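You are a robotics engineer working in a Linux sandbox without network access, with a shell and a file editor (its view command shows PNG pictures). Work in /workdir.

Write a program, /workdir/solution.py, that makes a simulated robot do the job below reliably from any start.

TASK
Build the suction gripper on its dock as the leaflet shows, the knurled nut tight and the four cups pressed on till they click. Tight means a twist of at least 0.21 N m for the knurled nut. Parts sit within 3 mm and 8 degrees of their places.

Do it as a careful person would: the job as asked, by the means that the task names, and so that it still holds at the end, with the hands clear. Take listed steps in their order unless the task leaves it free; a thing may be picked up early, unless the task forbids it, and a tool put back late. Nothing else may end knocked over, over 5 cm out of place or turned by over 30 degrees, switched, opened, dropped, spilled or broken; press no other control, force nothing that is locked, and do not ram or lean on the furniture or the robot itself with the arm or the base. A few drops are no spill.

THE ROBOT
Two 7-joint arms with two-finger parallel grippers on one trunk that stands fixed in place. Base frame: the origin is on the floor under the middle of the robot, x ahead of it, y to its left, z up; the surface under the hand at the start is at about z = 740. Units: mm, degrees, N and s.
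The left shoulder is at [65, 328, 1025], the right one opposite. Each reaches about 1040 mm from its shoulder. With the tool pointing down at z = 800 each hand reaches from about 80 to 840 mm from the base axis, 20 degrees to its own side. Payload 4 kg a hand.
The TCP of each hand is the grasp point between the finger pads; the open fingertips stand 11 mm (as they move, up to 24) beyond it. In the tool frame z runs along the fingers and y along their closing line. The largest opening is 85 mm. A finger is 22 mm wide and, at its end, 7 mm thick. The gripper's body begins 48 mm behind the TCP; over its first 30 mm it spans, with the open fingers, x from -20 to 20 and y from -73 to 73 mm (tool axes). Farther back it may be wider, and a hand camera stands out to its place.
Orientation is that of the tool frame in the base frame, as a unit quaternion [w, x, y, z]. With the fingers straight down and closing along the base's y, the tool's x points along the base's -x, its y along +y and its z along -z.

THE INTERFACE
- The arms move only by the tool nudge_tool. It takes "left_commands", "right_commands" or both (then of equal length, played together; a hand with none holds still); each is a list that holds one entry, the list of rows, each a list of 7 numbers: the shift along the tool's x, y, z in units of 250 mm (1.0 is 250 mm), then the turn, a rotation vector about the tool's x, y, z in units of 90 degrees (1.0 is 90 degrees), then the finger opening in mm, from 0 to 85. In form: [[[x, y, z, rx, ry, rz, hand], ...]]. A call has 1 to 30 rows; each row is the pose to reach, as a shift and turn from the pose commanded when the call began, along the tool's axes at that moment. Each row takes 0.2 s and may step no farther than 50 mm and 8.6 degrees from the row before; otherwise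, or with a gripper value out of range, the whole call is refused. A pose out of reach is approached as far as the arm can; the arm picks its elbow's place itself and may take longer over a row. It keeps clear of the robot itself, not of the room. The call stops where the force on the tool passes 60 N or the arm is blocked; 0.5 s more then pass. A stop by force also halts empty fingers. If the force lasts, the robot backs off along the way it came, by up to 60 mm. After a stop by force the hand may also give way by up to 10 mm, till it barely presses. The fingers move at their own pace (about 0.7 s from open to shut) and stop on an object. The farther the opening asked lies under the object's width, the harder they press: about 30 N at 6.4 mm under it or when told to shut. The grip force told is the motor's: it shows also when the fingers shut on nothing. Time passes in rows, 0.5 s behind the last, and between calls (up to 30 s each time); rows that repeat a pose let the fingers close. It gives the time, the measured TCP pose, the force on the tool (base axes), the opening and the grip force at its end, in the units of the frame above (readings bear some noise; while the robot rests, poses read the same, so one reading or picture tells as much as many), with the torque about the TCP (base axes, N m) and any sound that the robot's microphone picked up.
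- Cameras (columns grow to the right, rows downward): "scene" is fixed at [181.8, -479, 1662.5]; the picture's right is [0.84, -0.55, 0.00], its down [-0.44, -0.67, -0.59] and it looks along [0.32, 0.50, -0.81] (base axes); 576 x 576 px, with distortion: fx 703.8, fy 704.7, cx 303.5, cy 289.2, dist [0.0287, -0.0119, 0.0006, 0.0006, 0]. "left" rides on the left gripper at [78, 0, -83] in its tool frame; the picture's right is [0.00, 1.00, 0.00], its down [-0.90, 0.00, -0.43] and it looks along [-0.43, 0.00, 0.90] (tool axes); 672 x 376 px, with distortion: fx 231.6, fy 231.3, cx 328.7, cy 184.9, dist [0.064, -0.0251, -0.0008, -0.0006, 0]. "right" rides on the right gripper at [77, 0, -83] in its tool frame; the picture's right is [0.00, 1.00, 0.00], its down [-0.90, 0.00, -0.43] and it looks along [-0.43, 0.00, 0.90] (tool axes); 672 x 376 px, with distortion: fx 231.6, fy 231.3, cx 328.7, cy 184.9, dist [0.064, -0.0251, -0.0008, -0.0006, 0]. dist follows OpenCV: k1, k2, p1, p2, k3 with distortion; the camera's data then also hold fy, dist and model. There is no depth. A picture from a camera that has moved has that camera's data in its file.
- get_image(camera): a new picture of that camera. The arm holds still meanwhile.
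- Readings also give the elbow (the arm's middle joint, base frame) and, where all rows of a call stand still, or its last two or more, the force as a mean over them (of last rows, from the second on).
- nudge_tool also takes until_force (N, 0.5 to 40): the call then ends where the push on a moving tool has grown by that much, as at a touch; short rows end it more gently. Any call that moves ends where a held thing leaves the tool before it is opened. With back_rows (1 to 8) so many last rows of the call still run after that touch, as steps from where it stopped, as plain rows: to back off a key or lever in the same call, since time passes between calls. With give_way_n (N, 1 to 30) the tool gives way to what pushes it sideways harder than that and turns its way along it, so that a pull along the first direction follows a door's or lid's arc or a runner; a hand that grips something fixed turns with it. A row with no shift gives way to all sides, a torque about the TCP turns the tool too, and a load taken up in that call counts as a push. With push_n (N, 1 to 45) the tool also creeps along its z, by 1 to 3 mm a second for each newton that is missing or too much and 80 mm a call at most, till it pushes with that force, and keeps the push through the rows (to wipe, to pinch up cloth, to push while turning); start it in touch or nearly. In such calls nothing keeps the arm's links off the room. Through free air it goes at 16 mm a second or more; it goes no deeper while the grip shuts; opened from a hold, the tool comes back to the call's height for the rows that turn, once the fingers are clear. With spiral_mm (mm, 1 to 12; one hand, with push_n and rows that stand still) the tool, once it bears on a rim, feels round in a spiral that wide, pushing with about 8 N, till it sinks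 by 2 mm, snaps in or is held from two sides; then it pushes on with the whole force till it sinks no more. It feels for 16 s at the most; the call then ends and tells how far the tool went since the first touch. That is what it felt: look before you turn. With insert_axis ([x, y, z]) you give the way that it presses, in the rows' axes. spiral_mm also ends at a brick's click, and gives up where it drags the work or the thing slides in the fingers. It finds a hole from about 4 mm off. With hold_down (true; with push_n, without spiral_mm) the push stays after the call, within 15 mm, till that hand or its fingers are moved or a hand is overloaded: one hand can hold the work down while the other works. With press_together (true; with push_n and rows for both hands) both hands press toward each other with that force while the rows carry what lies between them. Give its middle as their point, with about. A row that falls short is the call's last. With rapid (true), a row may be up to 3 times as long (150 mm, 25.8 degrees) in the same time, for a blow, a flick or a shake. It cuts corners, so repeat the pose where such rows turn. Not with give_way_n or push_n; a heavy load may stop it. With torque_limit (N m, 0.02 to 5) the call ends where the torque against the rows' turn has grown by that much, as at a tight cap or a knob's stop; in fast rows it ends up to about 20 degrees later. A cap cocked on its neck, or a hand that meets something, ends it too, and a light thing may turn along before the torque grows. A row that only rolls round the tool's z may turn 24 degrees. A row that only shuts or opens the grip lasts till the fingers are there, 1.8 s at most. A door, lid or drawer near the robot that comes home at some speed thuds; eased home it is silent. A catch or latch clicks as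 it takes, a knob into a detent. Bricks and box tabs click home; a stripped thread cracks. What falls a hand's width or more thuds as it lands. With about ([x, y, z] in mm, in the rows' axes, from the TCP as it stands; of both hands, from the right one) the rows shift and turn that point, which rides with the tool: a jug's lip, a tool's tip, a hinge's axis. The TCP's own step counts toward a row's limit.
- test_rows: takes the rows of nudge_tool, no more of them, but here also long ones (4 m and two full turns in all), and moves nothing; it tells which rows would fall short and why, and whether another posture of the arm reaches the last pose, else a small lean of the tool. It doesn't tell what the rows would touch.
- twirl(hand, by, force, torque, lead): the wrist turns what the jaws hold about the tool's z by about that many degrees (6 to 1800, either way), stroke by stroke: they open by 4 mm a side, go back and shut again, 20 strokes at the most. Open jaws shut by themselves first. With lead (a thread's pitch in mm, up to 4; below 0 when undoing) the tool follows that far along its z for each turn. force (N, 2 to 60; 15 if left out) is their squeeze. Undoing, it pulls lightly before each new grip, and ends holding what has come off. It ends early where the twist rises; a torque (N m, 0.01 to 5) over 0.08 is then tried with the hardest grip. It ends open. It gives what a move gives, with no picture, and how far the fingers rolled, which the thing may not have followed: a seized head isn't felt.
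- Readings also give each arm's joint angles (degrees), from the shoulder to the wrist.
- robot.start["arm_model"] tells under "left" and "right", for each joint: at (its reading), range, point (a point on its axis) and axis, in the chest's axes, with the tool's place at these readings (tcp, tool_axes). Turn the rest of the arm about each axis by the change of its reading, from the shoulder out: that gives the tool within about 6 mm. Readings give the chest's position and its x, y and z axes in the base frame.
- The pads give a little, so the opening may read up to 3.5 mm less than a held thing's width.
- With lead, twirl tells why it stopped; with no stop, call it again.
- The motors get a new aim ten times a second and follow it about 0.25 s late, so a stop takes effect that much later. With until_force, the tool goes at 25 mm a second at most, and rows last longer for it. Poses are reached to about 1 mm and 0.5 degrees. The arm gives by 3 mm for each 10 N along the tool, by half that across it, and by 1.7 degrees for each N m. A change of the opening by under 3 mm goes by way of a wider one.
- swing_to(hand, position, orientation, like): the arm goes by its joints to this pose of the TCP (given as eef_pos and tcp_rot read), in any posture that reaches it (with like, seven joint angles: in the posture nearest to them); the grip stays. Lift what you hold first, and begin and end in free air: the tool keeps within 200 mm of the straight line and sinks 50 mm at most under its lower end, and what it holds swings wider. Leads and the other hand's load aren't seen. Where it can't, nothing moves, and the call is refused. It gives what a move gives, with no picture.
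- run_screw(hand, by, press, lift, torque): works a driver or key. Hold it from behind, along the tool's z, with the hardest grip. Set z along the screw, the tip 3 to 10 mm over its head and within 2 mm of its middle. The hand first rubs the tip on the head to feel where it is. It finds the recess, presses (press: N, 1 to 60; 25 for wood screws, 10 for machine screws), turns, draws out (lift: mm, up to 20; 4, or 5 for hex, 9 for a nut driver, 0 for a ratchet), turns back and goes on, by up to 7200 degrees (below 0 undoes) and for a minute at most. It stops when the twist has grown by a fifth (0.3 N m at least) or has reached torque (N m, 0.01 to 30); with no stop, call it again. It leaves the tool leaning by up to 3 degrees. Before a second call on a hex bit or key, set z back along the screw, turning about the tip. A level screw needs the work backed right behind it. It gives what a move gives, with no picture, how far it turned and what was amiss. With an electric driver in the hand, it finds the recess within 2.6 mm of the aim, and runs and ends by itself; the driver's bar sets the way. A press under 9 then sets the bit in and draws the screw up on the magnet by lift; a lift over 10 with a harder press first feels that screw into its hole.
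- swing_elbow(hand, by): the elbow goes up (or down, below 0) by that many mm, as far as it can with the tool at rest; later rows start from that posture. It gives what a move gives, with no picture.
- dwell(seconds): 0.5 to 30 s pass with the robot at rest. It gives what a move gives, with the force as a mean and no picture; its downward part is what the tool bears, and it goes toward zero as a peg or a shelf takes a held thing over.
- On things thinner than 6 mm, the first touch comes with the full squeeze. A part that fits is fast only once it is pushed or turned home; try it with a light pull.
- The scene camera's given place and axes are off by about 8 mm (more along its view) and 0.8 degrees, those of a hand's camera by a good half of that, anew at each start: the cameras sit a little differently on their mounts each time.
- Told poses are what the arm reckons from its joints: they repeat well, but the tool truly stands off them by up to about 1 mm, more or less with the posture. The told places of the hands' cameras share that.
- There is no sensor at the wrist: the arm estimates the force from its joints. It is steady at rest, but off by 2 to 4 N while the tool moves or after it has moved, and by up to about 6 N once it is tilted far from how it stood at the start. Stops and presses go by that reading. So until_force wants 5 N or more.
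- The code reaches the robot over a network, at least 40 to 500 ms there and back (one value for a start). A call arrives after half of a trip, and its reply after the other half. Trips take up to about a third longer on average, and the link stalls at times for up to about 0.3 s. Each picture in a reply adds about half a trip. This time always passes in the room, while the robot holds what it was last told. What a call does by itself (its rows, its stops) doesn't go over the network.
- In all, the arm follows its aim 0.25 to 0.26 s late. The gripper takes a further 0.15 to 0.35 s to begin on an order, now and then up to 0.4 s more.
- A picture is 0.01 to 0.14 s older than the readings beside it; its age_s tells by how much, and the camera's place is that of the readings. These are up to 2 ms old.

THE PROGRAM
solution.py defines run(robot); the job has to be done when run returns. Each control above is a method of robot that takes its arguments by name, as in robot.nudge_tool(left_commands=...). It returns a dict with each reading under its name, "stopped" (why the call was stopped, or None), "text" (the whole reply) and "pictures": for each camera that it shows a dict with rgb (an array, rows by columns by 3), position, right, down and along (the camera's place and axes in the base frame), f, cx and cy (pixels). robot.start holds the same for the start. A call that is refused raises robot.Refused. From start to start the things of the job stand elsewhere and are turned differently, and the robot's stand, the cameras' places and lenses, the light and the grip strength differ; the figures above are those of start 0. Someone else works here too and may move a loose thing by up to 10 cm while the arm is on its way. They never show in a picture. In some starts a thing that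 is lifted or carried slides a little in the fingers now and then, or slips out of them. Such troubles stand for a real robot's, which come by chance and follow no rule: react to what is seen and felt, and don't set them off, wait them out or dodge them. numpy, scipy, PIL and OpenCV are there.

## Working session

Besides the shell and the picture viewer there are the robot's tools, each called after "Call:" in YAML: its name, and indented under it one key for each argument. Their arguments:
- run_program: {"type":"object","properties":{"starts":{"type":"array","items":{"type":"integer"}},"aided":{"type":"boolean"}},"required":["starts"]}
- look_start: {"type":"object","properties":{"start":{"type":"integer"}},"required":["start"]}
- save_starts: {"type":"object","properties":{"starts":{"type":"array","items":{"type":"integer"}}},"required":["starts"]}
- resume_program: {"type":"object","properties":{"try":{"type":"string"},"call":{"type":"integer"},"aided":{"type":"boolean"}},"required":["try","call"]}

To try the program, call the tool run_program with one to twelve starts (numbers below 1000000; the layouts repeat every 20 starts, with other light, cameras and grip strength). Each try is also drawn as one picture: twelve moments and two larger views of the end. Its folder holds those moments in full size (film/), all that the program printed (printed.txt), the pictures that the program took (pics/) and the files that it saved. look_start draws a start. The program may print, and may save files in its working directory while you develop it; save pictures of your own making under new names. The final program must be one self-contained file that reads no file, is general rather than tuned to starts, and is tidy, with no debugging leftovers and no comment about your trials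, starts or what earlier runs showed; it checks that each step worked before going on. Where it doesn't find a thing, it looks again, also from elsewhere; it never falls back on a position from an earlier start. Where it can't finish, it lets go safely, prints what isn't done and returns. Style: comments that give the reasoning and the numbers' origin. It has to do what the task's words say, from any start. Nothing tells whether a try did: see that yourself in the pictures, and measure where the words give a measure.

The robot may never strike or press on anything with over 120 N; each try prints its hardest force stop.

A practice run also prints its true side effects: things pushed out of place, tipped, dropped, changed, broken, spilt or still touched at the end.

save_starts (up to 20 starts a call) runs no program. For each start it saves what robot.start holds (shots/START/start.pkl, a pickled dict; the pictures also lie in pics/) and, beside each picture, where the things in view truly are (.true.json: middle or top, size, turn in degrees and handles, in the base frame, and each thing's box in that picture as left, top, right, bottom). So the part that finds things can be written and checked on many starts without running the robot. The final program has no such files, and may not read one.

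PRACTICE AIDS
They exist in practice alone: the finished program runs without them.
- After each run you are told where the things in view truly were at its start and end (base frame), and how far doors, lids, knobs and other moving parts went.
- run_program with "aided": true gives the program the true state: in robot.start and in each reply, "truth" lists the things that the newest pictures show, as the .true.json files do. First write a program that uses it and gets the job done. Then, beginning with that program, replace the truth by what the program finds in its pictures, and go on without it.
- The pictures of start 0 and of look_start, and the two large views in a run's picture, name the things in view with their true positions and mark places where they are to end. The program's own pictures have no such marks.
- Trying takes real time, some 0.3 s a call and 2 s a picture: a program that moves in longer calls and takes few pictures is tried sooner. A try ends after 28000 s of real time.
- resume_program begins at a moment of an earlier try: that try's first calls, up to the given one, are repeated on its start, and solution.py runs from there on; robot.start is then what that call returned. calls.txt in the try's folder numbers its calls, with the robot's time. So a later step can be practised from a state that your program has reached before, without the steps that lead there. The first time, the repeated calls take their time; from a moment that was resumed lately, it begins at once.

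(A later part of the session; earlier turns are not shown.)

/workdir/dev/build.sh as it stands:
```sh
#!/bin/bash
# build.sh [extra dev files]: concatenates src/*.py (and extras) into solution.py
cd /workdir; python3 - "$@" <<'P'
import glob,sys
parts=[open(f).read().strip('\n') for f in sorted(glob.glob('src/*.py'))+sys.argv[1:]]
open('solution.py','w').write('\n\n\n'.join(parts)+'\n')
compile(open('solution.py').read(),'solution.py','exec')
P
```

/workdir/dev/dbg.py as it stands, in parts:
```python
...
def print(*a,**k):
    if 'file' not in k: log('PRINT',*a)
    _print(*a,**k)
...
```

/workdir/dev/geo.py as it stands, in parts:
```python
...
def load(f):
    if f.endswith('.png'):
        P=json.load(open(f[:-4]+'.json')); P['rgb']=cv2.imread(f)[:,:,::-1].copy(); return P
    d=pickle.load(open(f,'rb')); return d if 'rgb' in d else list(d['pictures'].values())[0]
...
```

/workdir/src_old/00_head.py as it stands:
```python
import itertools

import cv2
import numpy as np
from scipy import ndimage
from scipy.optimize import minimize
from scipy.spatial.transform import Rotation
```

View /workdir/tmp/m.png

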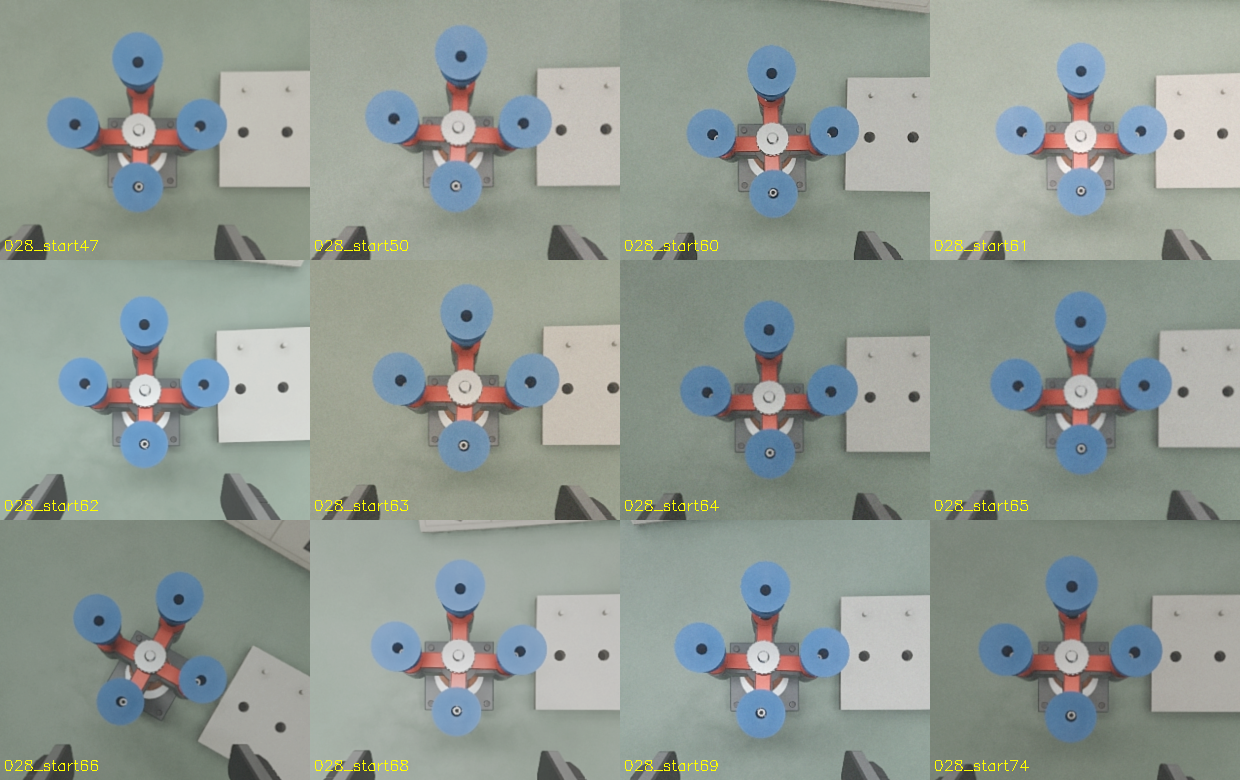

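```bash
cd /workdir && ls tmp/*.png | head -40; ls runs | head -20; cat start0/pics/000_scene.json | head -c 600; ls shots/0 shots/0/pics; python3 -c "
import json;d=json.load(open('/workdir/shots/0/pics/000_scene.true.json'));print(json.dumps(d)[:1500])"
```

```text
tmp/l.png
tmp/m.png
tmp/m1.png
tmp/m2.png
002_start0
003_start0
004_start0
005_start0
006_start0
007_start0
008_start0
009_start0
009_start1
009_start2
009_start3
009_start4
009_start5
009_start6
009_start7
009_start8
009_start9
010_start10
010_start11
010_start12
{"position": [181.8, -479.0, 1662.5], "right": [0.8365, -0.548, 0.0], "down": [-0.4414, -0.6737, -0.5927], "along": [0.3248, 0.4958, -0.8054], "f": 703.8, "cx": 303.5, "cy": 289.2, "fy": 704.7, "dist": [0.0287, -0.0119, 0.0006, 0.0006, 0], "model": "radial", "age_s": 0.122}shots/0:
pics
start.pkl

shots/0/pics:
000_left.json
000_left.png
000_left.true.json
000_right.json
000_right.png
000_right.true.json
000_scene.json
000_scene.png
000_scene.true.json
{"time_s": 0.0, "things": [{"name": "marker sleeve", "centre": [444.0, 233.0, 763.0], "size": [50.0, 50.0, 46.0], "yaw": 104.0, "tilt": 0, "foot_top_z": [740.0, 786.0], "box": [184, 224, 218, 266]}, {"name": "bumper ring", "centre": [380.0, 368.0, 749.0], "size": [54.0, 54.0, 19.0], "yaw": 128.0, "tilt": 0, "foot_top_z": [740.0, 759.0], "box": [115, 201, 148, 231]}, {"name": "manifold", "centre": [446.0, 526.0, 756.0], "size": [135.0, 135.0, 32.0], "yaw": -58.0, "tilt": 0, "foot_top_z": [740.0, 772.0], "box": [92, 125, 144, 176]}, {"name": "stem retainer", "centre": [592.0, 257.0, 749.0], "size": [133.0, 133.0, 18.0], "yaw": -36.0, "tilt": 0, "foot_top_z": [740.0, 758.0], "box": [233, 178, 309, 214]}, {"name": "bronze filter", "centre": [574.0, 110.0, 749.0], "size": [16.0, 16.0, 18.0], "yaw": 14.0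, "tilt": 0, "foot_top_z": [740.0, 758.0], "box": [304, 257, 314, 271]}, {"name": "cup stem", "centre": [354.0, 157.0, 765.0], "size": [24.0, 24.0, 50.0], "yaw": 39.0, "tilt": 0, "foot_top_z": [740.0, 790.0], "box": [167, 291, 184, 315]}, {"name": "bronze filter", "centre": [409.0, 83.0, 749.0], "size": [16.0, 16.0, 18.0], "yaw": -122.0, "tilt": 0, "foot_top_z": [740.0, 758.0], "box": [224, 316, 235, 331]}, {"name": "cup stem", "centre": [749.0, -193.0, 765.0], "size": [24.0, 24.0, 50.0], "yaw": -125.0, "tilt": 0, "foot_top_z": [740.0, 790.0], "box": [510, 327, 528, 351]}, {"name": "bronze filter", "centre": [649.0, -41.0, 749.0], "size": [16.0, 16.0, 18.0], "yaw": -30.0, "tilt": 0,
```

View /workdir/tmp/l.png

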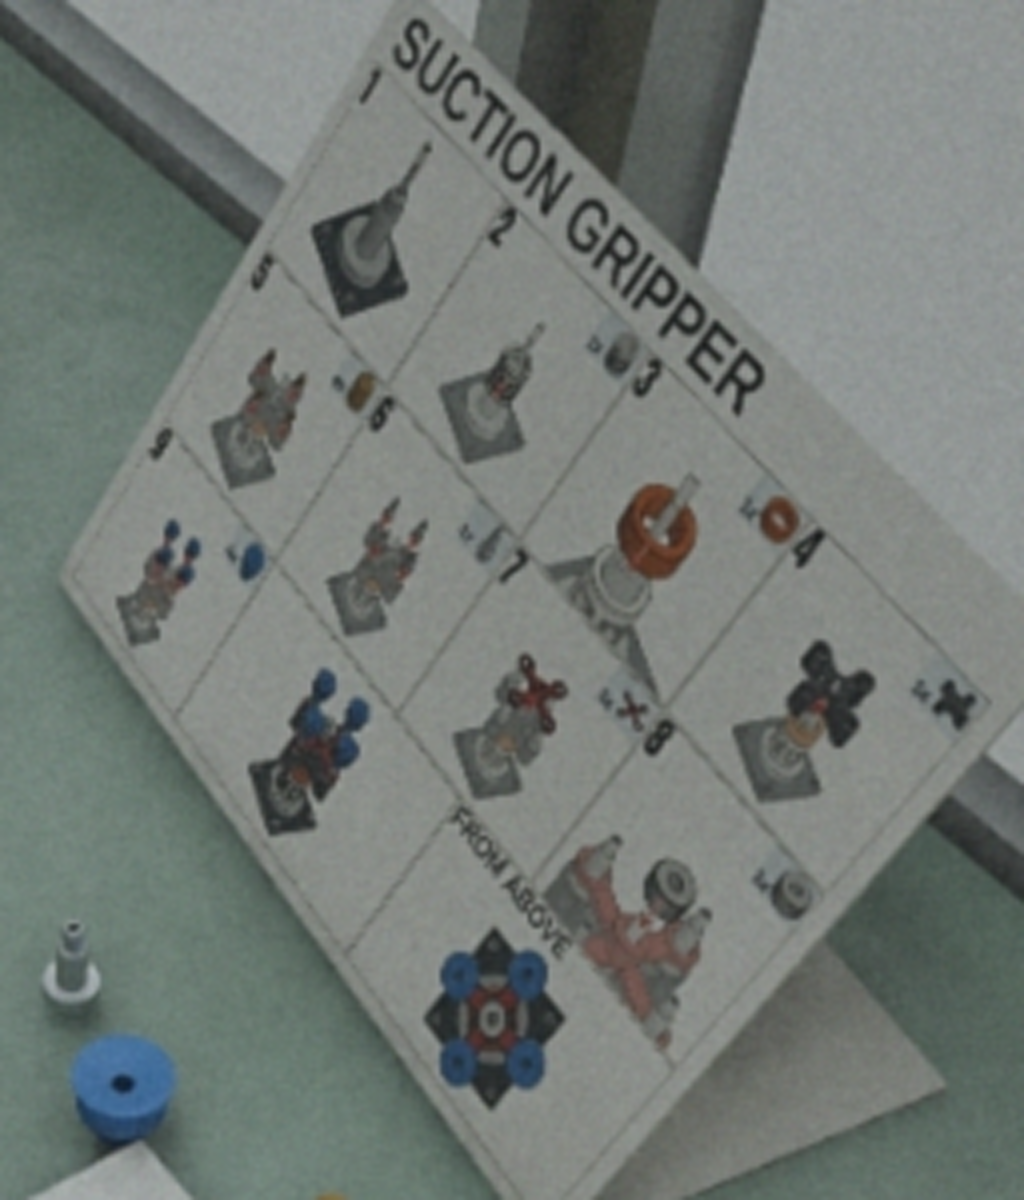

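```bash
cd /workdir && cat src/00_head.py
```

```text
"""Builds the suction gripper on its dock, in the leaflet's order.

Sleeve, bumper ring and manifold go over the dock's column, a filter and then a stem into each of the manifold's
four ports, the retainer over the stems, the knurled nut onto the rod till it is tight, and a cup onto each stem
till it clicks.

Only the hands' cameras are used. Each thing has a solid model; a patch of its colour suggests where it is, and the
model's edges, fitted to the picture, give its pose to about half a millimetre. Each part is looked at before it is
gripped, again in the fingers together with its seat, and once more when it has been let go. A part that lies or
stands on its head is first stood up on a free spot. After any hitch the program looks again and goes on at the
first step that is not done.

Lengths are in mm, angles in degrees and forces in N, in the robot's base frame unless said otherwise.
"""
import contextlib
import copy
import itertools
from collections import Counter, namedtuple
from functools import cache, cached_property

import cv2
import numpy as np
from scipy import ndimage
from scipy.spatial.transform import Rotation
```

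```bash
cd /workdir && cp -r src src_028 && dev/build.sh && python3 dev/lint.py; wc solution.py; awk 'length>120' solution.py | wc -l; grep -n -i -E "start [0-9]|debug|pickle|open\(|truth|trial|earlier run" solution.py; md5sum solution.py
```

```text
unused def run
unused arg edges eye
unused arg visible_edges eye
unused arg visible_edges step
  2129  13682 111097 solution.py
0
b132c753bbe496fe3838c9a315a94337  solution.py
```

Call:
run_program:
  starts: [100,104,107,110,111,112,113,115,116,117,118,119]

```text
start 100: the program ran to its end; ended at 999 s after 319 calls; force stops 0; side effects: none; picture: runs/029_start100/film.png
truly, at the start (base frame, mm): marker sleeve middle [445.0, 233.0, 763.0], turned 104.0 degrees; bumper ring middle [380.0, 368.0, 749.0], turned 128.0 degrees; manifold middle [447.0, 525.0, 756.0], turned -58.0 degrees; stem retainer middle [592.0, 256.0, 749.0], turned -36.0 degrees; bronze filter middle [574.0, 110.0, 749.0], turned 14.0 degrees; cup stem middle [354.0, 156.0, 765.0], turned 39.0 degrees; bronze filter middle [409.0, 83.0, 749.0], turned -122.0 degrees; cup stem middle [749.0, -193.0, 765.0], turned -125.0 degrees; bronze filter middle [649.0, -41.0, 749.0], turned -30.0 degrees; cup stem middle [632.0, 110.0, 765.0], turned -88.0 degrees; bronze filter middle [664.0, -86.0, 749.0], turned 41.0 degrees; cup stem middle [487.0, 75.0, 765.0], turned 48.0 degrees; knurled nut middle [384.0, 215.0, 747.0], turned -97.0 degrees; suction cup middle [612.0, 47.0, 758.0], turned 142.0 degrees; suction cup middle [378.0, -112.0, 758.0], turned 147.0 degrees; suction cup middle [575.0, -290.0, 758.0], turned -114.0 degrees
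truly, at the end (base frame, mm): marker sleeve middle [487.0, 150.0, 785.0], turned 104.0 degrees; bumper ring middle [486.0, 150.0, 817.0], turned 127.0 degrees; manifold middle [487.0, 150.0, 844.0], turned -92.0 degrees; stem retainer middle [488.0, 150.0, 877.0], turned -2.0 degrees; cup stem middle [539.0, 148.0, 876.0], turned 38.0 degrees; cup stem middle [486.0, 98.0, 876.0], turned -125.0 degrees; cup stem middle [435.0, 152.0, 876.0], turned -91.0 degrees; cup stem middle [489.0, 202.0, 876.0], turned 37.0 degrees; knurled nut middle [487.0, 150.0, 893.0], turned -165.0 degrees; suction cup middle [489.0, 202.0, 908.0], turned 142.0 degrees; suction cup middle [539.0, 148.0, 908.0], turned 148.0 degrees; suction cup middle [486.0, 98.0, 908.0], turned -114.0 degrees; suction cup middle [435.0, 152.0, 908.0], turned 39.0 degrees
The gripper is built.

start 104: the program ran to its end; ended at 1066 s after 359 calls; force stops 0; side effects: none; picture: runs/029_start104/film.png
truly, at the start (base frame, mm): marker sleeve middle [663.0, -53.0, 763.0], turned -26.0 degrees; bumper ring middle [545.0, 252.0, 749.0], turned -151.0 degrees; manifold middle [551.0, 395.0, 756.0], turned 95.0 degrees; stem retainer middle [745.0, 215.0, 749.0], turned 82.0 degrees; bronze filter middle [713.0, -206.0, 749.0], turned 48.0 degrees; cup stem middle [469.0, -443.0, 765.0], turned 88.0 degrees; bronze filter middle [439.0, -85.0, 749.0], turned 62.0 degrees; cup stem middle [665.0, 76.0, 765.0], turned 165.0 degrees; bronze filter middle [634.0, 28.0, 749.0], turned 35.0 degrees; cup stem middle [313.0, -55.0, 765.0], turned 145.0 degrees; bronze filter middle [687.0, -333.0, 749.0], turned 79.0 degrees; cup stem middle [722.0, -380.0, 750.0], turned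 -67.0 degrees; knurled nut middle [774.0, 9.0, 747.0], turned -170.0 degrees; suction cup middle [431.0, 90.0, 758.0], turned -178.0 degrees; suction cup middle [409.0, 10.0, 758.0], turned -66.0 degrees; suction cup middle [617.0, -219.0, 772.0], turned 154.0 degrees
truly, at the end (base frame, mm): marker sleeve middle [537.0, 0.0, 785.0], turned -20.0 degrees; bumper ring middle [537.0, 0.0, 817.0], turned -149.0 degrees; manifold middle [537.0, 0.0, 844.0], turned 89.0 degrees; stem retainer middle [538.0, 0.0, 877.0], turned 89.0 degrees; cup stem middle [589.0, 0.0, 876.0], turned 86.0 degrees; cup stem middle [485.0, 1.0, 876.0], turned 167.0 degrees; cup stem middle [537.0, 52.0, 876.0], turned 144.0 degrees; cup stem middle [536.0, -51.0, 876.0], turned 110.0 degrees; knurled nut middle [537.0, 0.0, 893.0], turned 139.0 degrees; suction cup middle [589.0, 0.0, 908.0], turned -179.0 degrees; suction cup middle [537.0, 52.0, 908.0], turned -65.0 degrees; suction cup middle [485.0, 1.0, 908.0], turned 154.0 degrees; suction cup middle [536.0, -51.0, 908.0], turned 151.0 degrees; parts board middle [572.0, -255.0, 751.0], turned -90.0 degrees
The gripper is built.

start 107: the program ran to its end; ended at 1078 s after 328 calls; force stops 0; side effects: none; picture: runs/029_start107/film.png
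truly, at the start (base frame, mm): marker sleeve middle [418.0, 147.0, 763.0], turned 98.0 degrees; bumper ring middle [758.0, 84.0, 749.0], turned 75.0 degrees; manifold middle [632.0, 476.0, 756.0], turned 112.0 degrees; stem retainer middle [694.0, 234.0, 749.0], turned -42.0 degrees; bronze filter middle [426.0, -268.0, 749.0], turned -117.0 degrees; cup stem middle [678.0, -19.0, 765.0], turned 100.0 degrees; bronze filter middle [608.0, -276.0, 763.0], turned 20.0 degrees; cup stem middle [349.0, -228.0, 765.0], turned -148.0 degrees; bronze filter middle [533.0, -285.0, 763.0], turned -147.0 degrees; cup stem middle [605.0, 28.0, 765.0], turned 121.0 degrees; bronze filter middle [560.0, -94.0, 763.0], turned 162.0 degrees; cup stem middle [575.0, -380.0, 765.0], turned -110.0 degrees; knurled nut middle [658.0, 58.0, 747.0], turned 62.0 degrees; suction cup middle [509.0, -373.0, 758.0], turned -18.0 degrees; suction cup middle [725.0, -304.0, 758.0], turned 131.0 degrees; suction cup middle [503.0, -42.0, 757.0], turned 91.0 degrees
truly, at the end (base frame, mm): marker sleeve middle [537.0, 49.0, 785.0], turned 94.0 degrees; bumper ring middle [537.0, 50.0, 817.0], turned 74.0 degrees; manifold middle [537.0, 50.0, 844.0], turned 90.0 degrees; stem retainer middle [538.0, 50.0, 877.0], turned -91.0 degrees; cup stem middle [537.0, -2.0, 876.0], turned 100.0 degrees; cup stem middle [538.0, 102.0, 876.0], turned -150.0 degrees; cup stem middle [590.0, 50.0, 876.0], turned 119.0 degrees; cup stem middle [485.0, 51.0, 876.0], turned -112.0 degrees; knurled nut middle [537.0, 50.0, 893.0], turned 33.0 degrees; suction cup middle [538.0, 102.0, 908.0], turned -18.0 degrees; suction cup middle [537.0, -2.0, 908.0], turned 131.0 degrees; suction cup middle [590.0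, 50.0, 908.0], turned 86.0 degrees
The gripper is built.

start 110: the program ran to its end; ended at 1067 s after 354 calls; force stops 0; side effects: none; picture: runs/029_start110/film.png
truly, at the start (base frame, mm): marker sleeve middle [545.0, 207.0, 763.0], turned 21.0 degrees; bumper ring middle [829.0, 52.0, 749.0], turned 27.0 degrees; manifold middle [637.0, 521.0, 756.0], turned -79.0 degrees; stem retainer middle [712.0, 326.0, 749.0], turned -58.0 degrees; bronze filter middle [615.0, 178.0, 749.0], turned 143.0 degrees; cup stem middle [457.0, -31.0, 765.0], turned -54.0 degrees; bronze filter middle [616.0, -179.0, 763.0], turned 25.0 degrees; cup stem middle [498.0, -335.0, 765.0], turned -70.0 degrees; bronze filter middle [758.0, -130.0, 763.0], turned 80.0 degrees; cup stem middle [602.0, -368.0, 765.0], turned -53.0 degrees; bronze filter middle [783.0, -254.0, 749.0], turned -76.0 degrees; cup stem middle [432.0, -192.0, 765.0], turned -96.0 degrees; knurled nut middle [710.0, 115.0, 747.0], turned -89.0 degrees; suction cup middle [547.0, 3.0, 758.0], turned 44.0 degrees; suction cup middle [665.0, -116.0, 772.0], turned 27.0 degrees; suction cup middle [823.0, -215.0, 758.0], turned -149.0 degrees
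truly, at the end (base frame, mm): marker sleeve middle [637.0, 100.0, 785.0], turned 18.0 degrees; bumper ring middle [637.0, 100.0, 817.0], turned -34.0 degrees; manifold middle [637.0, 100.0, 844.0], turned -90.0 degrees; stem retainer middle [638.0, 99.0, 877.0], turned -90.0 degrees; cup stem middle [585.0, 100.0, 876.0], turned -69.0 degrees; cup stem middle [637.0, 48.0, 876.0], turned -53.0 degrees; knurled nut middle [637.0, 100.0, 893.0], turned -129.0 degrees; suction cup middle [689.0, 100.0, 908.0], turned 43.0 degrees; suction cup middle [637.0, 152.0, 908.0], turned 28.0 degrees; suction cup middle [637.0, 48.0, 908.0], turned -129.0 degrees; suction cup middle [585.0, 100.0, 908.0], turned 147.0 degrees
The gripper is built.

start 111: the program ran to its end; ended at 970 s after 320 calls; force stops 0; side effects: none; picture: runs/029_start111/film.png
truly, at the start (base frame, mm): marker sleeve middle [579.0, 4.0, 763.0], turned 133.0 degrees; bumper ring middle [406.0, 29.0, 749.0], turned -84.0 degrees; manifold middle [439.0, 295.0, 756.0], turned -55.0 degrees; stem retainer middle [624.0, 187.0, 749.0], turned -45.0 degrees; bronze filter middle [501.0, -273.0, 763.0], turned -135.0 degrees; cup stem middle [648.0, -27.0, 765.0], turned -154.0 degrees; bronze filter middle [634.0, -235.0, 749.0], turned -114.0 degrees; cup stem middle [555.0, -133.0, 765.0], turned 95.0 degrees; bronze filter middle [409.0, -297.0, 749.0], turned 123.0 degrees; cup stem middle [508.0, -124.0, 765.0], turned -132.0 degrees; bronze filter middle [374.0, -386.0, 749.0], turned -166.0 degrees; cup stem middle [350.0, -455.0, 765.0], turned 59.0 degrees; knurled nut middle [324.0, 94.0, 747.0], turned -108.0 degrees; suction cup middle [662.0, -323.0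, 758.0], turned -75.0 degrees; suction cup middle [659.0, -427.0, 758.0], turned 129.0 degrees; suction cup middle [555.0, -509.0, 758.0], turned -28.0 degrees
truly, at the end (base frame, mm): marker sleeve middle [486.0, -50.0, 785.0], turned 141.0 degrees; bumper ring middle [487.0, -50.0, 817.0], turned -83.0 degrees; manifold middle [487.0, -49.0, 844.0], turned -90.0 degrees; stem retainer middle [487.0, -49.0, 877.0], turned -91.0 degrees; cup stem middle [435.0, -49.0, 876.0], turned -154.0 degrees; cup stem middle [486.0, -101.0, 876.0], turned -132.0 degrees; knurled nut middle [487.0, -50.0, 893.0], turned -139.0 degrees; suction cup middle [487.0, 3.0, 908.0], turned -65.0 degrees; suction cup middle [435.0, -49.0, 908.0], turned 129.0 degrees; suction cup middle [486.0, -101.0, 908.0], turned -68.0 degrees; suction cup middle [539.0, -49.0, 908.0], turned -134.0 degrees; parts board middle [522.0, -305.0, 751.0], turned -90.0 degrees
The gripper is built.

start 112: the program ran to its end; ended at 1236 s after 383 calls; force stops 0; side effects: none; picture: runs/029_start112/film.png
truly, at the start (base frame, mm): marker sleeve middle [622.0, 234.0, 763.0], turned -107.0 degrees; bumper ring middle [483.0, 342.0, 749.0], turned -116.0 degrees; manifold middle [617.0, 594.0, 756.0], turned 149.0 degrees; stem retainer middle [683.0, 370.0, 749.0], turned -40.0 degrees; bronze filter middle [763.0, -228.0, 749.0], turned -37.0 degrees; cup stem middle [554.0, 298.0, 765.0], turned -36.0 degrees; bronze filter middle [665.0, 179.0, 749.0], turned -174.0 degrees; cup stem middle [628.0, 82.0, 765.0], turned 32.0 degrees; bronze filter middle [560.0, 110.0, 759.0], turned 27.0 degrees; cup stem middle [459.0, 70.0, 765.0], turned 125.0 degrees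; bronze filter middle [750.0, -45.0, 749.0], turned -162.0 degrees; cup stem middle [768.0, 77.0, 765.0], turned -53.0 degrees; knurled nut middle [394.0, 287.0, 747.0], turned 107.0 degrees; suction cup middle [726.0, -291.0, 758.0], turned -26.0 degrees; suction cup middle [740.0, 185.0, 758.0], turned -2.0 degrees; suction cup middle [572.0, -210.0, 772.0], turned -79.0 degrees
truly, at the end (base frame, mm): marker sleeve middle [587.0, 150.0, 785.0], turned -101.0 degrees; bumper ring middle [587.0, 150.0, 817.0], turned -122.0 degrees; manifold middle [587.0, 151.0, 844.0], turned 180.0 degrees; stem retainer middle [588.0, 151.0, 877.0], turned 0.0 degrees; cup stem middle [535.0, 151.0, 876.0], turned -38.0 degrees; cup stem middle [586.0, 98.0, 876.0], turned 33.0 degrees; cup stem middle [587.0, 203.0, 876.0], turned 124.0 degrees; cup stem middle [640.0, 150.0, 876.0], turned -50.0 degrees; knurled nut middle [587.0, 150.0, 893.0], turned 78.0 degrees; suction cup middle [586.0, 98.0, 908.0], turned -26.0 degrees; suction cup middle [587.0, 203.0, 908.0], turned -2.0 degrees; suction cup middle [535.0, 151.0, 908.0], turned -79.0 degrees; suction cup middle [640.0, 150.0, 908.0], turned 4.0 degrees
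Trying again: the filter slipped out of the fingers.
The gripper is built.

start 113: the program ran to its end; ended at 1066 s after 369 calls; force stops 0; side effects: none; picture: runs/029_start113/film.png
truly, at the start (base frame, mm): marker sleeve middle [680.0, -42.0, 763.0], turned -107.0 degrees; bumper ring middle [446.0, 101.0, 749.0], turned -35.0 degrees; manifold middle [720.0, 362.0, 756.0], turned -170.0 degrees; stem retainer middle [637.0, 102.0, 749.0], turned -143.0 degrees; bronze filter middle [733.0, -405.0, 748.0], turned 91.0 degrees; cup stem middle [606.0, -496.0, 765.0], turned -96.0 degrees; bronze filter middle [501.0, -72.0, 749.0], turned 33.0 degrees; cup stem middle [476.0, 11.0, 765.0], turned 13.0 degrees; bronze filter middle [479.0, -432.0, 749.0], turned 2.0 degrees; cup stem middle [487.0, -239.0, 765.0], turned 30.0 degrees; bronze filter middle [634.0, -461.0, 748.0], turned -180.0 degrees; cup stem middle [464.0, -386.0, 765.0], turned 72.0 degrees; knurled nut middle [404.0, -12.0, 747.0], turned 24.0 degrees; suction cup middle [641.0, -210.0, 772.0], turned -113.0 degrees; suction cup middle [556.0, -139.0, 758.0], turned 58.0 degrees; suction cup middle [749.0, -249.0, 758.0], turned 169.0 degrees
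truly, at the end (base frame, mm): marker sleeve middle [587.0, -50.0, 785.0], turned -113.0 degrees; bumper ring middle [586.0, -50.0, 817.0], turned -41.0 degrees; manifold middle [587.0, -50.0, 844.0], turned 180.0 degrees; stem retainer middle [588.0, -51.0, 877.0], turned 180.0 degrees; cup stem middle [587.0, -103.0, 876.0], turned -93.0 degrees; cup stem middle [535.0, -50.0, 876.0], turned 71.0 degrees; knurled nut middle [587.0, -50.0, 893.0], turned -6.0 degrees; suction cup middle [535.0, -50.0, 908.0], turned -113.0 degrees; suction cup middle [588.0, 2.0, 908.0], turned 58.0 degrees; suction cup middle [587.0, -103.0, 908.0], turned 169.0 degrees; suction cup middle [639.0, -51.0, 908.0], turned -65.0 degrees; parts board middle [622.0, -305.0, 751.0], turned -90.0 degrees
The gripper is built.

start 115: the program ran to its end; ended at 1129 s after 411 calls; force stops 0; side effects: none; picture: runs/029_start115/film.png
truly, at the start (base frame, mm): marker sleeve middle [803.0, 54.0, 763.0], turned 94.0 degrees; bumper ring middle [592.0, 285.0, 749.0], turned 148.0 degrees; manifold middle [505.0, 489.0, 756.0], turned 38.0 degrees; stem retainer middle [745.0, 381.0, 749.0], turned 132.0 degrees; bronze filter middle [618.0, -253.0, 749.0], turned -151.0 degrees; cup stem middle [572.0, -286.0, 765.0], turned 167.0 degrees; bronze filter middle [526.0, 197.0, 749.0], turned -17.0 degrees; cup stem middle [482.0, 88.0, 765.0], turned -177.0 degrees; bronze filter middle [571.0, -99.0, 749.0], turned -90.0 degrees; cup stem middle [720.0, 125.0, 765.0], turned -74.0 degrees; bronze filter middle [797.0, -41.0, 749.0], turned -174.0 degrees; cup stem middle [699.0, -297.0, 765.0], turned -178.0 degrees; knurled nut middle [788.0, 153.0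, 747.0], turned 151.0 degrees; suction cup middle [779.0, 197.0, 758.0], turned -28.0 degrees; suction cup middle [531.0, -198.0, 758.0], turned -175.0 degrees; suction cup middle [511.0, 28.0, 758.0], turned 147.0 degrees
truly, at the end (base frame, mm): marker sleeve middle [637.0, 150.0, 785.0], turned 136.0 degrees; bumper ring middle [637.0, 151.0, 817.0], turned 145.0 degrees; manifold middle [637.0, 150.0, 844.0], turned 0.0 degrees; stem retainer middle [637.0, 150.0, 877.0], turned 90.0 degrees; cup stem middle [585.0, 150.0, 876.0], turned 169.0 degrees; cup stem middle [689.0, 150.0, 876.0], turned -179.0 degrees; cup stem middle [637.0, 203.0, 876.0], turned -75.0 degrees; cup stem middle [637.0, 98.0, 876.0], turned -178.0 degrees; knurled nut middle [637.0, 150.0, 893.0], turned 161.0 degrees; suction cup middle [689.0, 150.0, 908.0], turned -59.0 degrees; suction cup middle [585.0, 150.0, 908.0], turned -175.0 degrees; suction cup middle [637.0, 98.0, 908.0], turned 111.0 degrees; suction cup middle [637.0, 203.0, 908.0], turned -148.0 degrees
The gripper is built.

start 116: the program ran to its end; ended at 1073 s after 362 calls; force stops 0; side effects: none; picture: runs/029_start116/film.png
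truly, at the start (base frame, mm): marker sleeve middle [668.0, 44.0, 763.0], turned 166.0 degrees; bumper ring middle [370.0, 364.0, 749.0], turned -155.0 degrees; manifold middle [630.0, 459.0, 756.0], turned 58.0 degrees; stem retainer middle [539.0, 269.0, 749.0], turned 176.0 degrees; bronze filter middle [640.0, -36.0, 749.0], turned -83.0 degrees; cup stem middle [378.0, 61.0, 765.0], turned -39.0 degrees; bronze filter middle [455.0, 26.0, 749.0], turned -180.0 degrees; cup stem middle [343.0, -157.0, 765.0], turned 163.0 degrees; bronze filter middle [415.0, 156.0, 749.0], turned 176.0 degrees; cup stem middle [315.0, -306.0, 765.0], turned -10.0 degrees; bronze filter middle [396.0, -234.0, 748.0], turned -31.0 degrees; cup stem middle [555.0, 50.0, 765.0], turned 17.0 degrees; knurled nut middle [287.0, -2.0, 747.0], turned 55.0 degrees; suction cup middle [234.0, 4.0, 758.0], turned -61.0 degrees; suction cup middle [646.0, -298.0, 758.0], turned 151.0 degrees; suction cup middle [506.0, -90.0, 772.0], turned -170.0 degrees
truly, at the end (base frame, mm): marker sleeve middle [488.0, 100.0, 785.0], turned 167.0 degrees; bumper ring middle [487.0, 100.0, 817.0], turned -156.0 degrees; manifold middle [487.0, 100.0, 844.0], turned 89.0 degrees; stem retainer middle [487.0, 100.0, 877.0], turned 178.0 degrees; cup stem middle [540.0, 98.0, 876.0], turned -31.0 degrees; cup stem middle [488.0, 151.0, 876.0], turned 161.0 degrees; cup stem middle [435.0, 101.0, 876.0], turned -11.0 degrees; cup stem middle [487.0, 48.0, 876.0], turned 16.0 degrees; knurled nut middle [487.0, 100.0, 893.0], turned 28.0 degrees; suction cup middle [487.0, 48.0, 908.0], turned 53.0 degrees; suction cup middle [488.0, 151.0, 908.0], turned 151.0 degrees; suction cup middle [540.0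, 98.0, 908.0], turned -170.0 degrees; suction cup middle [435.0, 101.0, 908.0], turned 171.0 degrees
The gripper is built.

start 117: the program ran to its end; ended at 999 s after 322 calls; force stops 0; side effects: none; picture: runs/029_start117/film.png
truly, at the start (base frame, mm): marker sleeve middle [345.0, 13.0, 763.0], turned -18.0 degrees; bumper ring middle [453.0, 184.0, 749.0], turned -83.0 degrees; manifold middle [445.0, 408.0, 756.0], turned 147.0 degrees; stem retainer middle [589.0, 126.0, 749.0], turned 161.0 degrees; bronze filter middle [570.0, -17.0, 749.0], turned -42.0 degrees; cup stem middle [445.0, -90.0, 765.0], turned 43.0 degrees; bronze filter middle [384.0, -255.0, 749.0], turned -146.0 degrees; cup stem middle [375.0, -94.0, 765.0], turned 67.0 degrees; bronze filter middle [543.0, -267.0, 763.0], turned -59.0 degrees; cup stem middle [553.0, -80.0, 765.0], turned 123.0 degrees; bronze filter middle [626.0, -71.0, 749.0], turned -162.0 degrees; cup stem middle [251.0, -208.0, 765.0], turned 52.0 degrees; knurled nut middle [661.0, -171.0, 747.0], turned -74.0 degrees; suction cup middle [660.0, -388.0, 758.0], turned -30.0 degrees; suction cup middle [592.0, -318.0, 772.0], turned -17.0 degrees; suction cup middle [566.0, -432.0, 758.0], turned 122.0 degrees
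truly, at the end (base frame, mm): marker sleeve middle [487.0, 0.0, 785.0], turned -15.0 degrees; bumper ring middle [487.0, 0.0, 817.0], turned -86.0 degrees; manifold middle [487.0, 0.0, 844.0], turned 89.0 degrees; stem retainer middle [488.0, 0.0, 877.0], turned 179.0 degrees; cup stem middle [487.0, -52.0, 876.0], turned 44.0 degrees; cup stem middle [539.0, -1.0, 876.0], turned 65.0 degrees; cup stem middle [435.0, 1.0, 876.0], turned 122.0 degrees; cup stem middle [488.0, 52.0, 876.0], turned 50.0 degrees; suction cup middle [539.0, -1.0, 908.0], turned 53.0 degrees; parts board middle [522.0, -255.0, 751.0], turned -90.0 degrees
Trying again: the ring is not in the fingers as planned.
The gripper is built.

start 118: the program ran to its end; ended at 979 s after 348 calls; force stops 0; side effects: none; picture: runs/029_start118/film.png
truly, at the start (base frame, mm): marker sleeve middle [383.0, 138.0, 763.0], turned -143.0 degrees; bumper ring middle [626.0, 25.0, 749.0], turned 174.0 degrees; manifold middle [444.0, 422.0, 756.0], turned 120.0 degrees; stem retainer middle [654.0, 255.0, 749.0], turned 38.0 degrees; bronze filter middle [542.0, -140.0, 763.0], turned 137.0 degrees; cup stem middle [700.0, -17.0, 765.0], turned -130.0 degrees; bronze filter middle [612.0, -286.0, 763.0], turned -87.0 degrees; cup stem middle [417.0, -121.0, 765.0], turned 171.0 degrees; bronze filter middle [541.0, -369.0, 749.0], turned 62.0 degrees; cup stem middle [711.0, -163.0, 765.0], turned 127.0 degrees; bronze filter middle [590.0, -176.0, 763.0], turned -83.0 degrees; cup stem middle [510.0, -30.0, 765.0], turned 82.0 degrees; knurled nut middle [614.0, 113.0, 747.0], turned 18.0 degrees; suction cup middle [514.0, 174.0, 758.0], turned 66.0 degrees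; suction cup middle [650.0, -391.0, 758.0], turned -45.0 degrees; suction cup middle [425.0, 2.0, 758.0], turned -21.0 degrees
truly, at the end (base frame, mm): bumper ring middle [538.0, 50.0, 817.0], turned 173.0 degrees; manifold middle [537.0, 50.0, 844.0], turned 90.0 degrees; stem retainer middle [538.0, 49.0, 877.0], turned 0.0 degrees; cup stem middle [589.0, 50.0, 876.0], turned 171.0 degrees; cup stem middle [537.0, 102.0, 876.0], turned 128.0 degrees; cup stem middle [485.0, 50.0, 876.0], turned 79.0 degrees; knurled nut middle [537.0, 50.0, 893.0], turned -14.0 degrees; suction cup middle [537.0, -2.0, 908.0], turned -159.0 degrees; suction cup middle [537.0, 102.0, 908.0], turned -46.0 degrees; suction cup middle [589.0, 50.0, 908.0], turned -21.0 degrees; suction cup middle [485.0, 50.0, 908.0], turned 17.0 degrees
The gripper is built.

start 119: the program ran to its end; ended at 994 s after 348 calls; force stops 0; side effects: none; picture: runs/029_start119/film.png
truly, at the start (base frame, mm): marker sleeve middle [638.0, 129.0, 763.0], turned 131.0 degrees; bumper ring middle [401.0, 246.0, 749.0], turned -99.0 degrees; manifold middle [356.0, 469.0, 756.0], turned 115.0 degrees; stem retainer middle [555.0, 279.0, 749.0], turned 88.0 degrees; bronze filter middle [394.0, 12.0, 749.0], turned -149.0 degrees; cup stem middle [663.0, -76.0, 765.0], turned 163.0 degrees; bronze filter middle [611.0, 9.0, 749.0], turned -84.0 degrees; cup stem middle [297.0, -276.0, 765.0], turned -78.0 degrees; bronze filter middle [455.0, 13.0, 759.0], turned 142.0 degrees; cup stem middle [410.0, -38.0, 765.0], turned 127.0 degrees; bronze filter middle [520.0, -393.0, 749.0], turned 85.0 degrees; cup stem middle [743.0, -319.0, 765.0], turned 158.0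 degrees; knurled nut middle [398.0, 105.0, 747.0], turned -134.0 degrees; suction cup middle [516.0, -54.0, 757.0], turned 89.0 degrees; suction cup middle [653.0, -155.0, 758.0], turned -35.0 degrees; suction cup middle [371.0, -196.0, 758.0], turned 90.0 degrees
truly, at the end (base frame, mm): marker sleeve middle [487.0, 49.0, 785.0], turned 145.0 degrees; bumper ring middle [487.0, 49.0, 817.0], turned -95.0 degrees; manifold middle [487.0, 50.0, 844.0], turned 89.0 degrees; stem retainer middle [487.0, 50.0, 877.0], turned 89.0 degrees; cup stem middle [488.0, 103.0, 876.0], turned 164.0 degrees; cup stem middle [435.0, 51.0, 876.0], turned -80.0 degrees; cup stem middle [539.0, 49.0, 876.0], turned 126.0 degrees; cup stem middle [486.0, -2.0, 876.0], turned 156.0 degrees; knurled nut middle [487.0, 50.0, 893.0], turned 175.0 degrees; suction cup middle [539.0, 49.0, 908.0], turned 120.0 degrees; suction cup middle [486.0, -2.0, 908.0], turned -35.0 degrees; suction cup middle [435.0, 51.0, 908.0], turned 91.0 degrees; suction cup middle [488.0, 103.0, 908.0], turned -120.0 degrees; parts board middle [507.0, -213.0, 751.0], turned -85.0 degrees
Trying again: the filter is not in the fingers as planned.
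The gripper is built.
```

```bash
cd /workdir; md5sum solution.py; cd runs; ls -d 029_*; cat ../dev/f1.py; OMP_NUM_THREADS=1 python3 ../dev/f1.py 029_*
```

```text
b132c753bbe496fe3838c9a315a94337  solution.py
029_start100
029_start104
029_start107
029_start110
029_start111
029_start112
029_start113
029_start115
029_start116
029_start117
029_start118
029_start119
exec(open('/workdir/dev/tools.py').read())
ims=[]
for run in sys.argv[1:]:
    fs=sorted(glob.glob(f'/workdir/runs/{run}/v*.pkl'))
    im=loadpic(fs[-1])['rgb'] if fs else cv2.imread(sorted(glob.glob(f'/workdir/runs/{run}/pics/*.png'),key=lambda f:int(os.path.basename(f).split('_')[0]))[-1])[:,:,::-1]
    im=(255*(im[:260,180:490]/255.)**0.75).astype(np.uint8).copy(); cv2.putText(im,run,(3,250),0,0.5,(255,255,0),1); ims.append(im)
sheet(ims,4)
```

View /workdir/tmp/m.png

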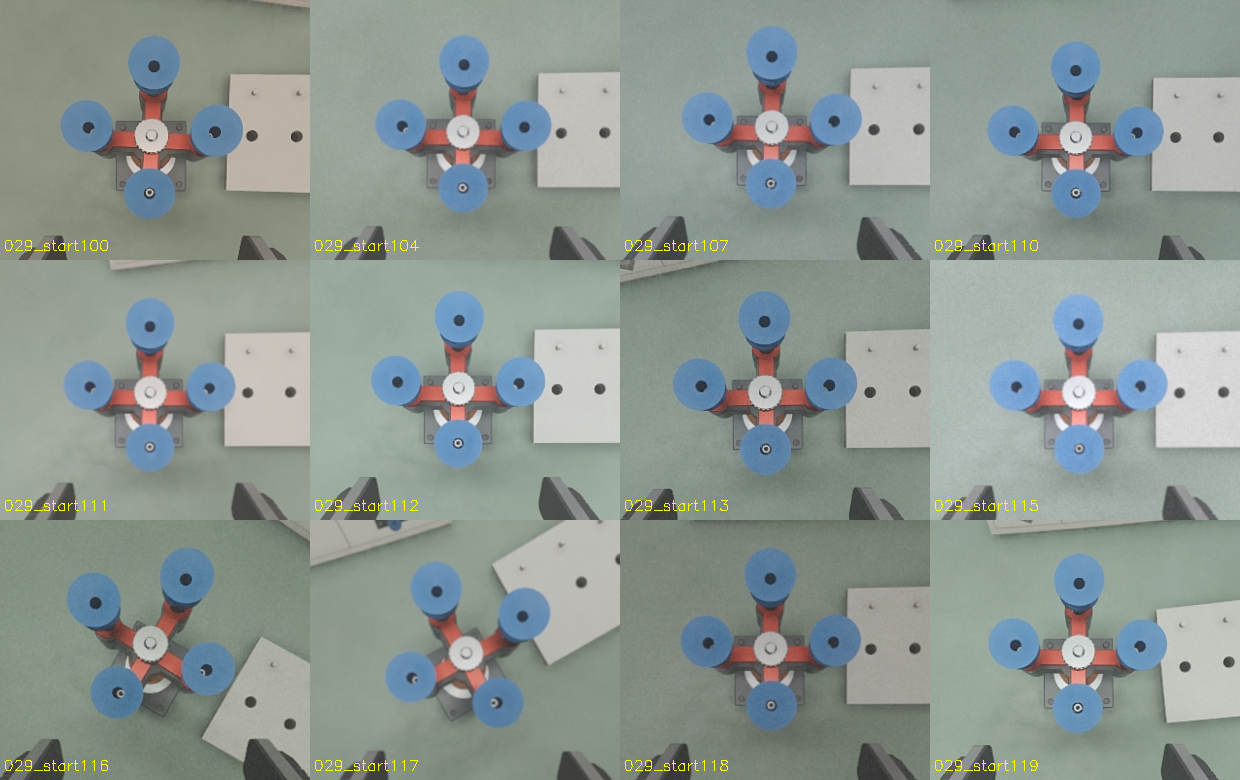

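```bash
cd /workdir/runs; ls 029_start117 029_start117/pics | head -100; for d in 029_*; do echo "== $d"; cat $d/printed.txt; done
```

```text
029_start117:
calls.txt
film
film.png
pics
printed.txt
solution.py

029_start117/pics:
000_left.json
000_left.png
000_right.json
000_right.png
000_scene.json
000_scene.png
006_left.json
006_left.png
009_left.json
009_left.png
011_left.json
011_left.png
014_left.json
014_left.png
018_right.json
018_right.png
021_right.json
021_right.png
023_right.json
023_right.png
026_right.json
026_right.png
031_right.json
031_right.png
035_right.json
035_right.png
039_right.json
039_right.png
043_left.json
043_left.png
048_left.json
048_left.png
051_left.json
051_left.png
053_left.json
053_left.png
061_left.json
061_left.png
063_left.json
063_left.png
072_left.json
072_left.png
074_left.json
074_left.png
078_left.json
078_left.png
084_left.json
084_left.png
087_left.json
087_left.png
094_left.json
094_left.png
096_left.json
096_left.png
101_left.json
101_left.png
103_left.json
103_left.png
108_left.json
108_left.png
110_left.json
110_left.png
115_left.json
115_left.png
118_left.json
118_left.png
125_left.json
125_left.png
128_right.json
128_right.png
133_right.json
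133_right.png
136_right.json
136_right.png
141_right.json
141_right.png
145_left.json
145_left.png
149_left.json
149_left.png
153_left.json
153_left.png
158_left.json
158_left.png
162_right.json
162_right.png
166_right.json
166_right.png
169_right.json
169_right.png
175_right.json
== 029_start100
The gripper is built.
== 029_start104
The gripper is built.
== 029_start107
The gripper is built.
== 029_start110
The gripper is built.
== 029_start111
The gripper is built.
== 029_start112
Trying again: the filter slipped out of the fingers.
The gripper is built.
== 029_start113
The gripper is built.
== 029_start115
The gripper is built.
== 029_start116
The gripper is built.
== 029_start117
Trying again: the ring is not in the fingers as planned.
The gripper is built.
== 029_start118
The gripper is built.
== 029_start119
Trying again: the filter is not in the fingers as planned.
The gripper is built.
```

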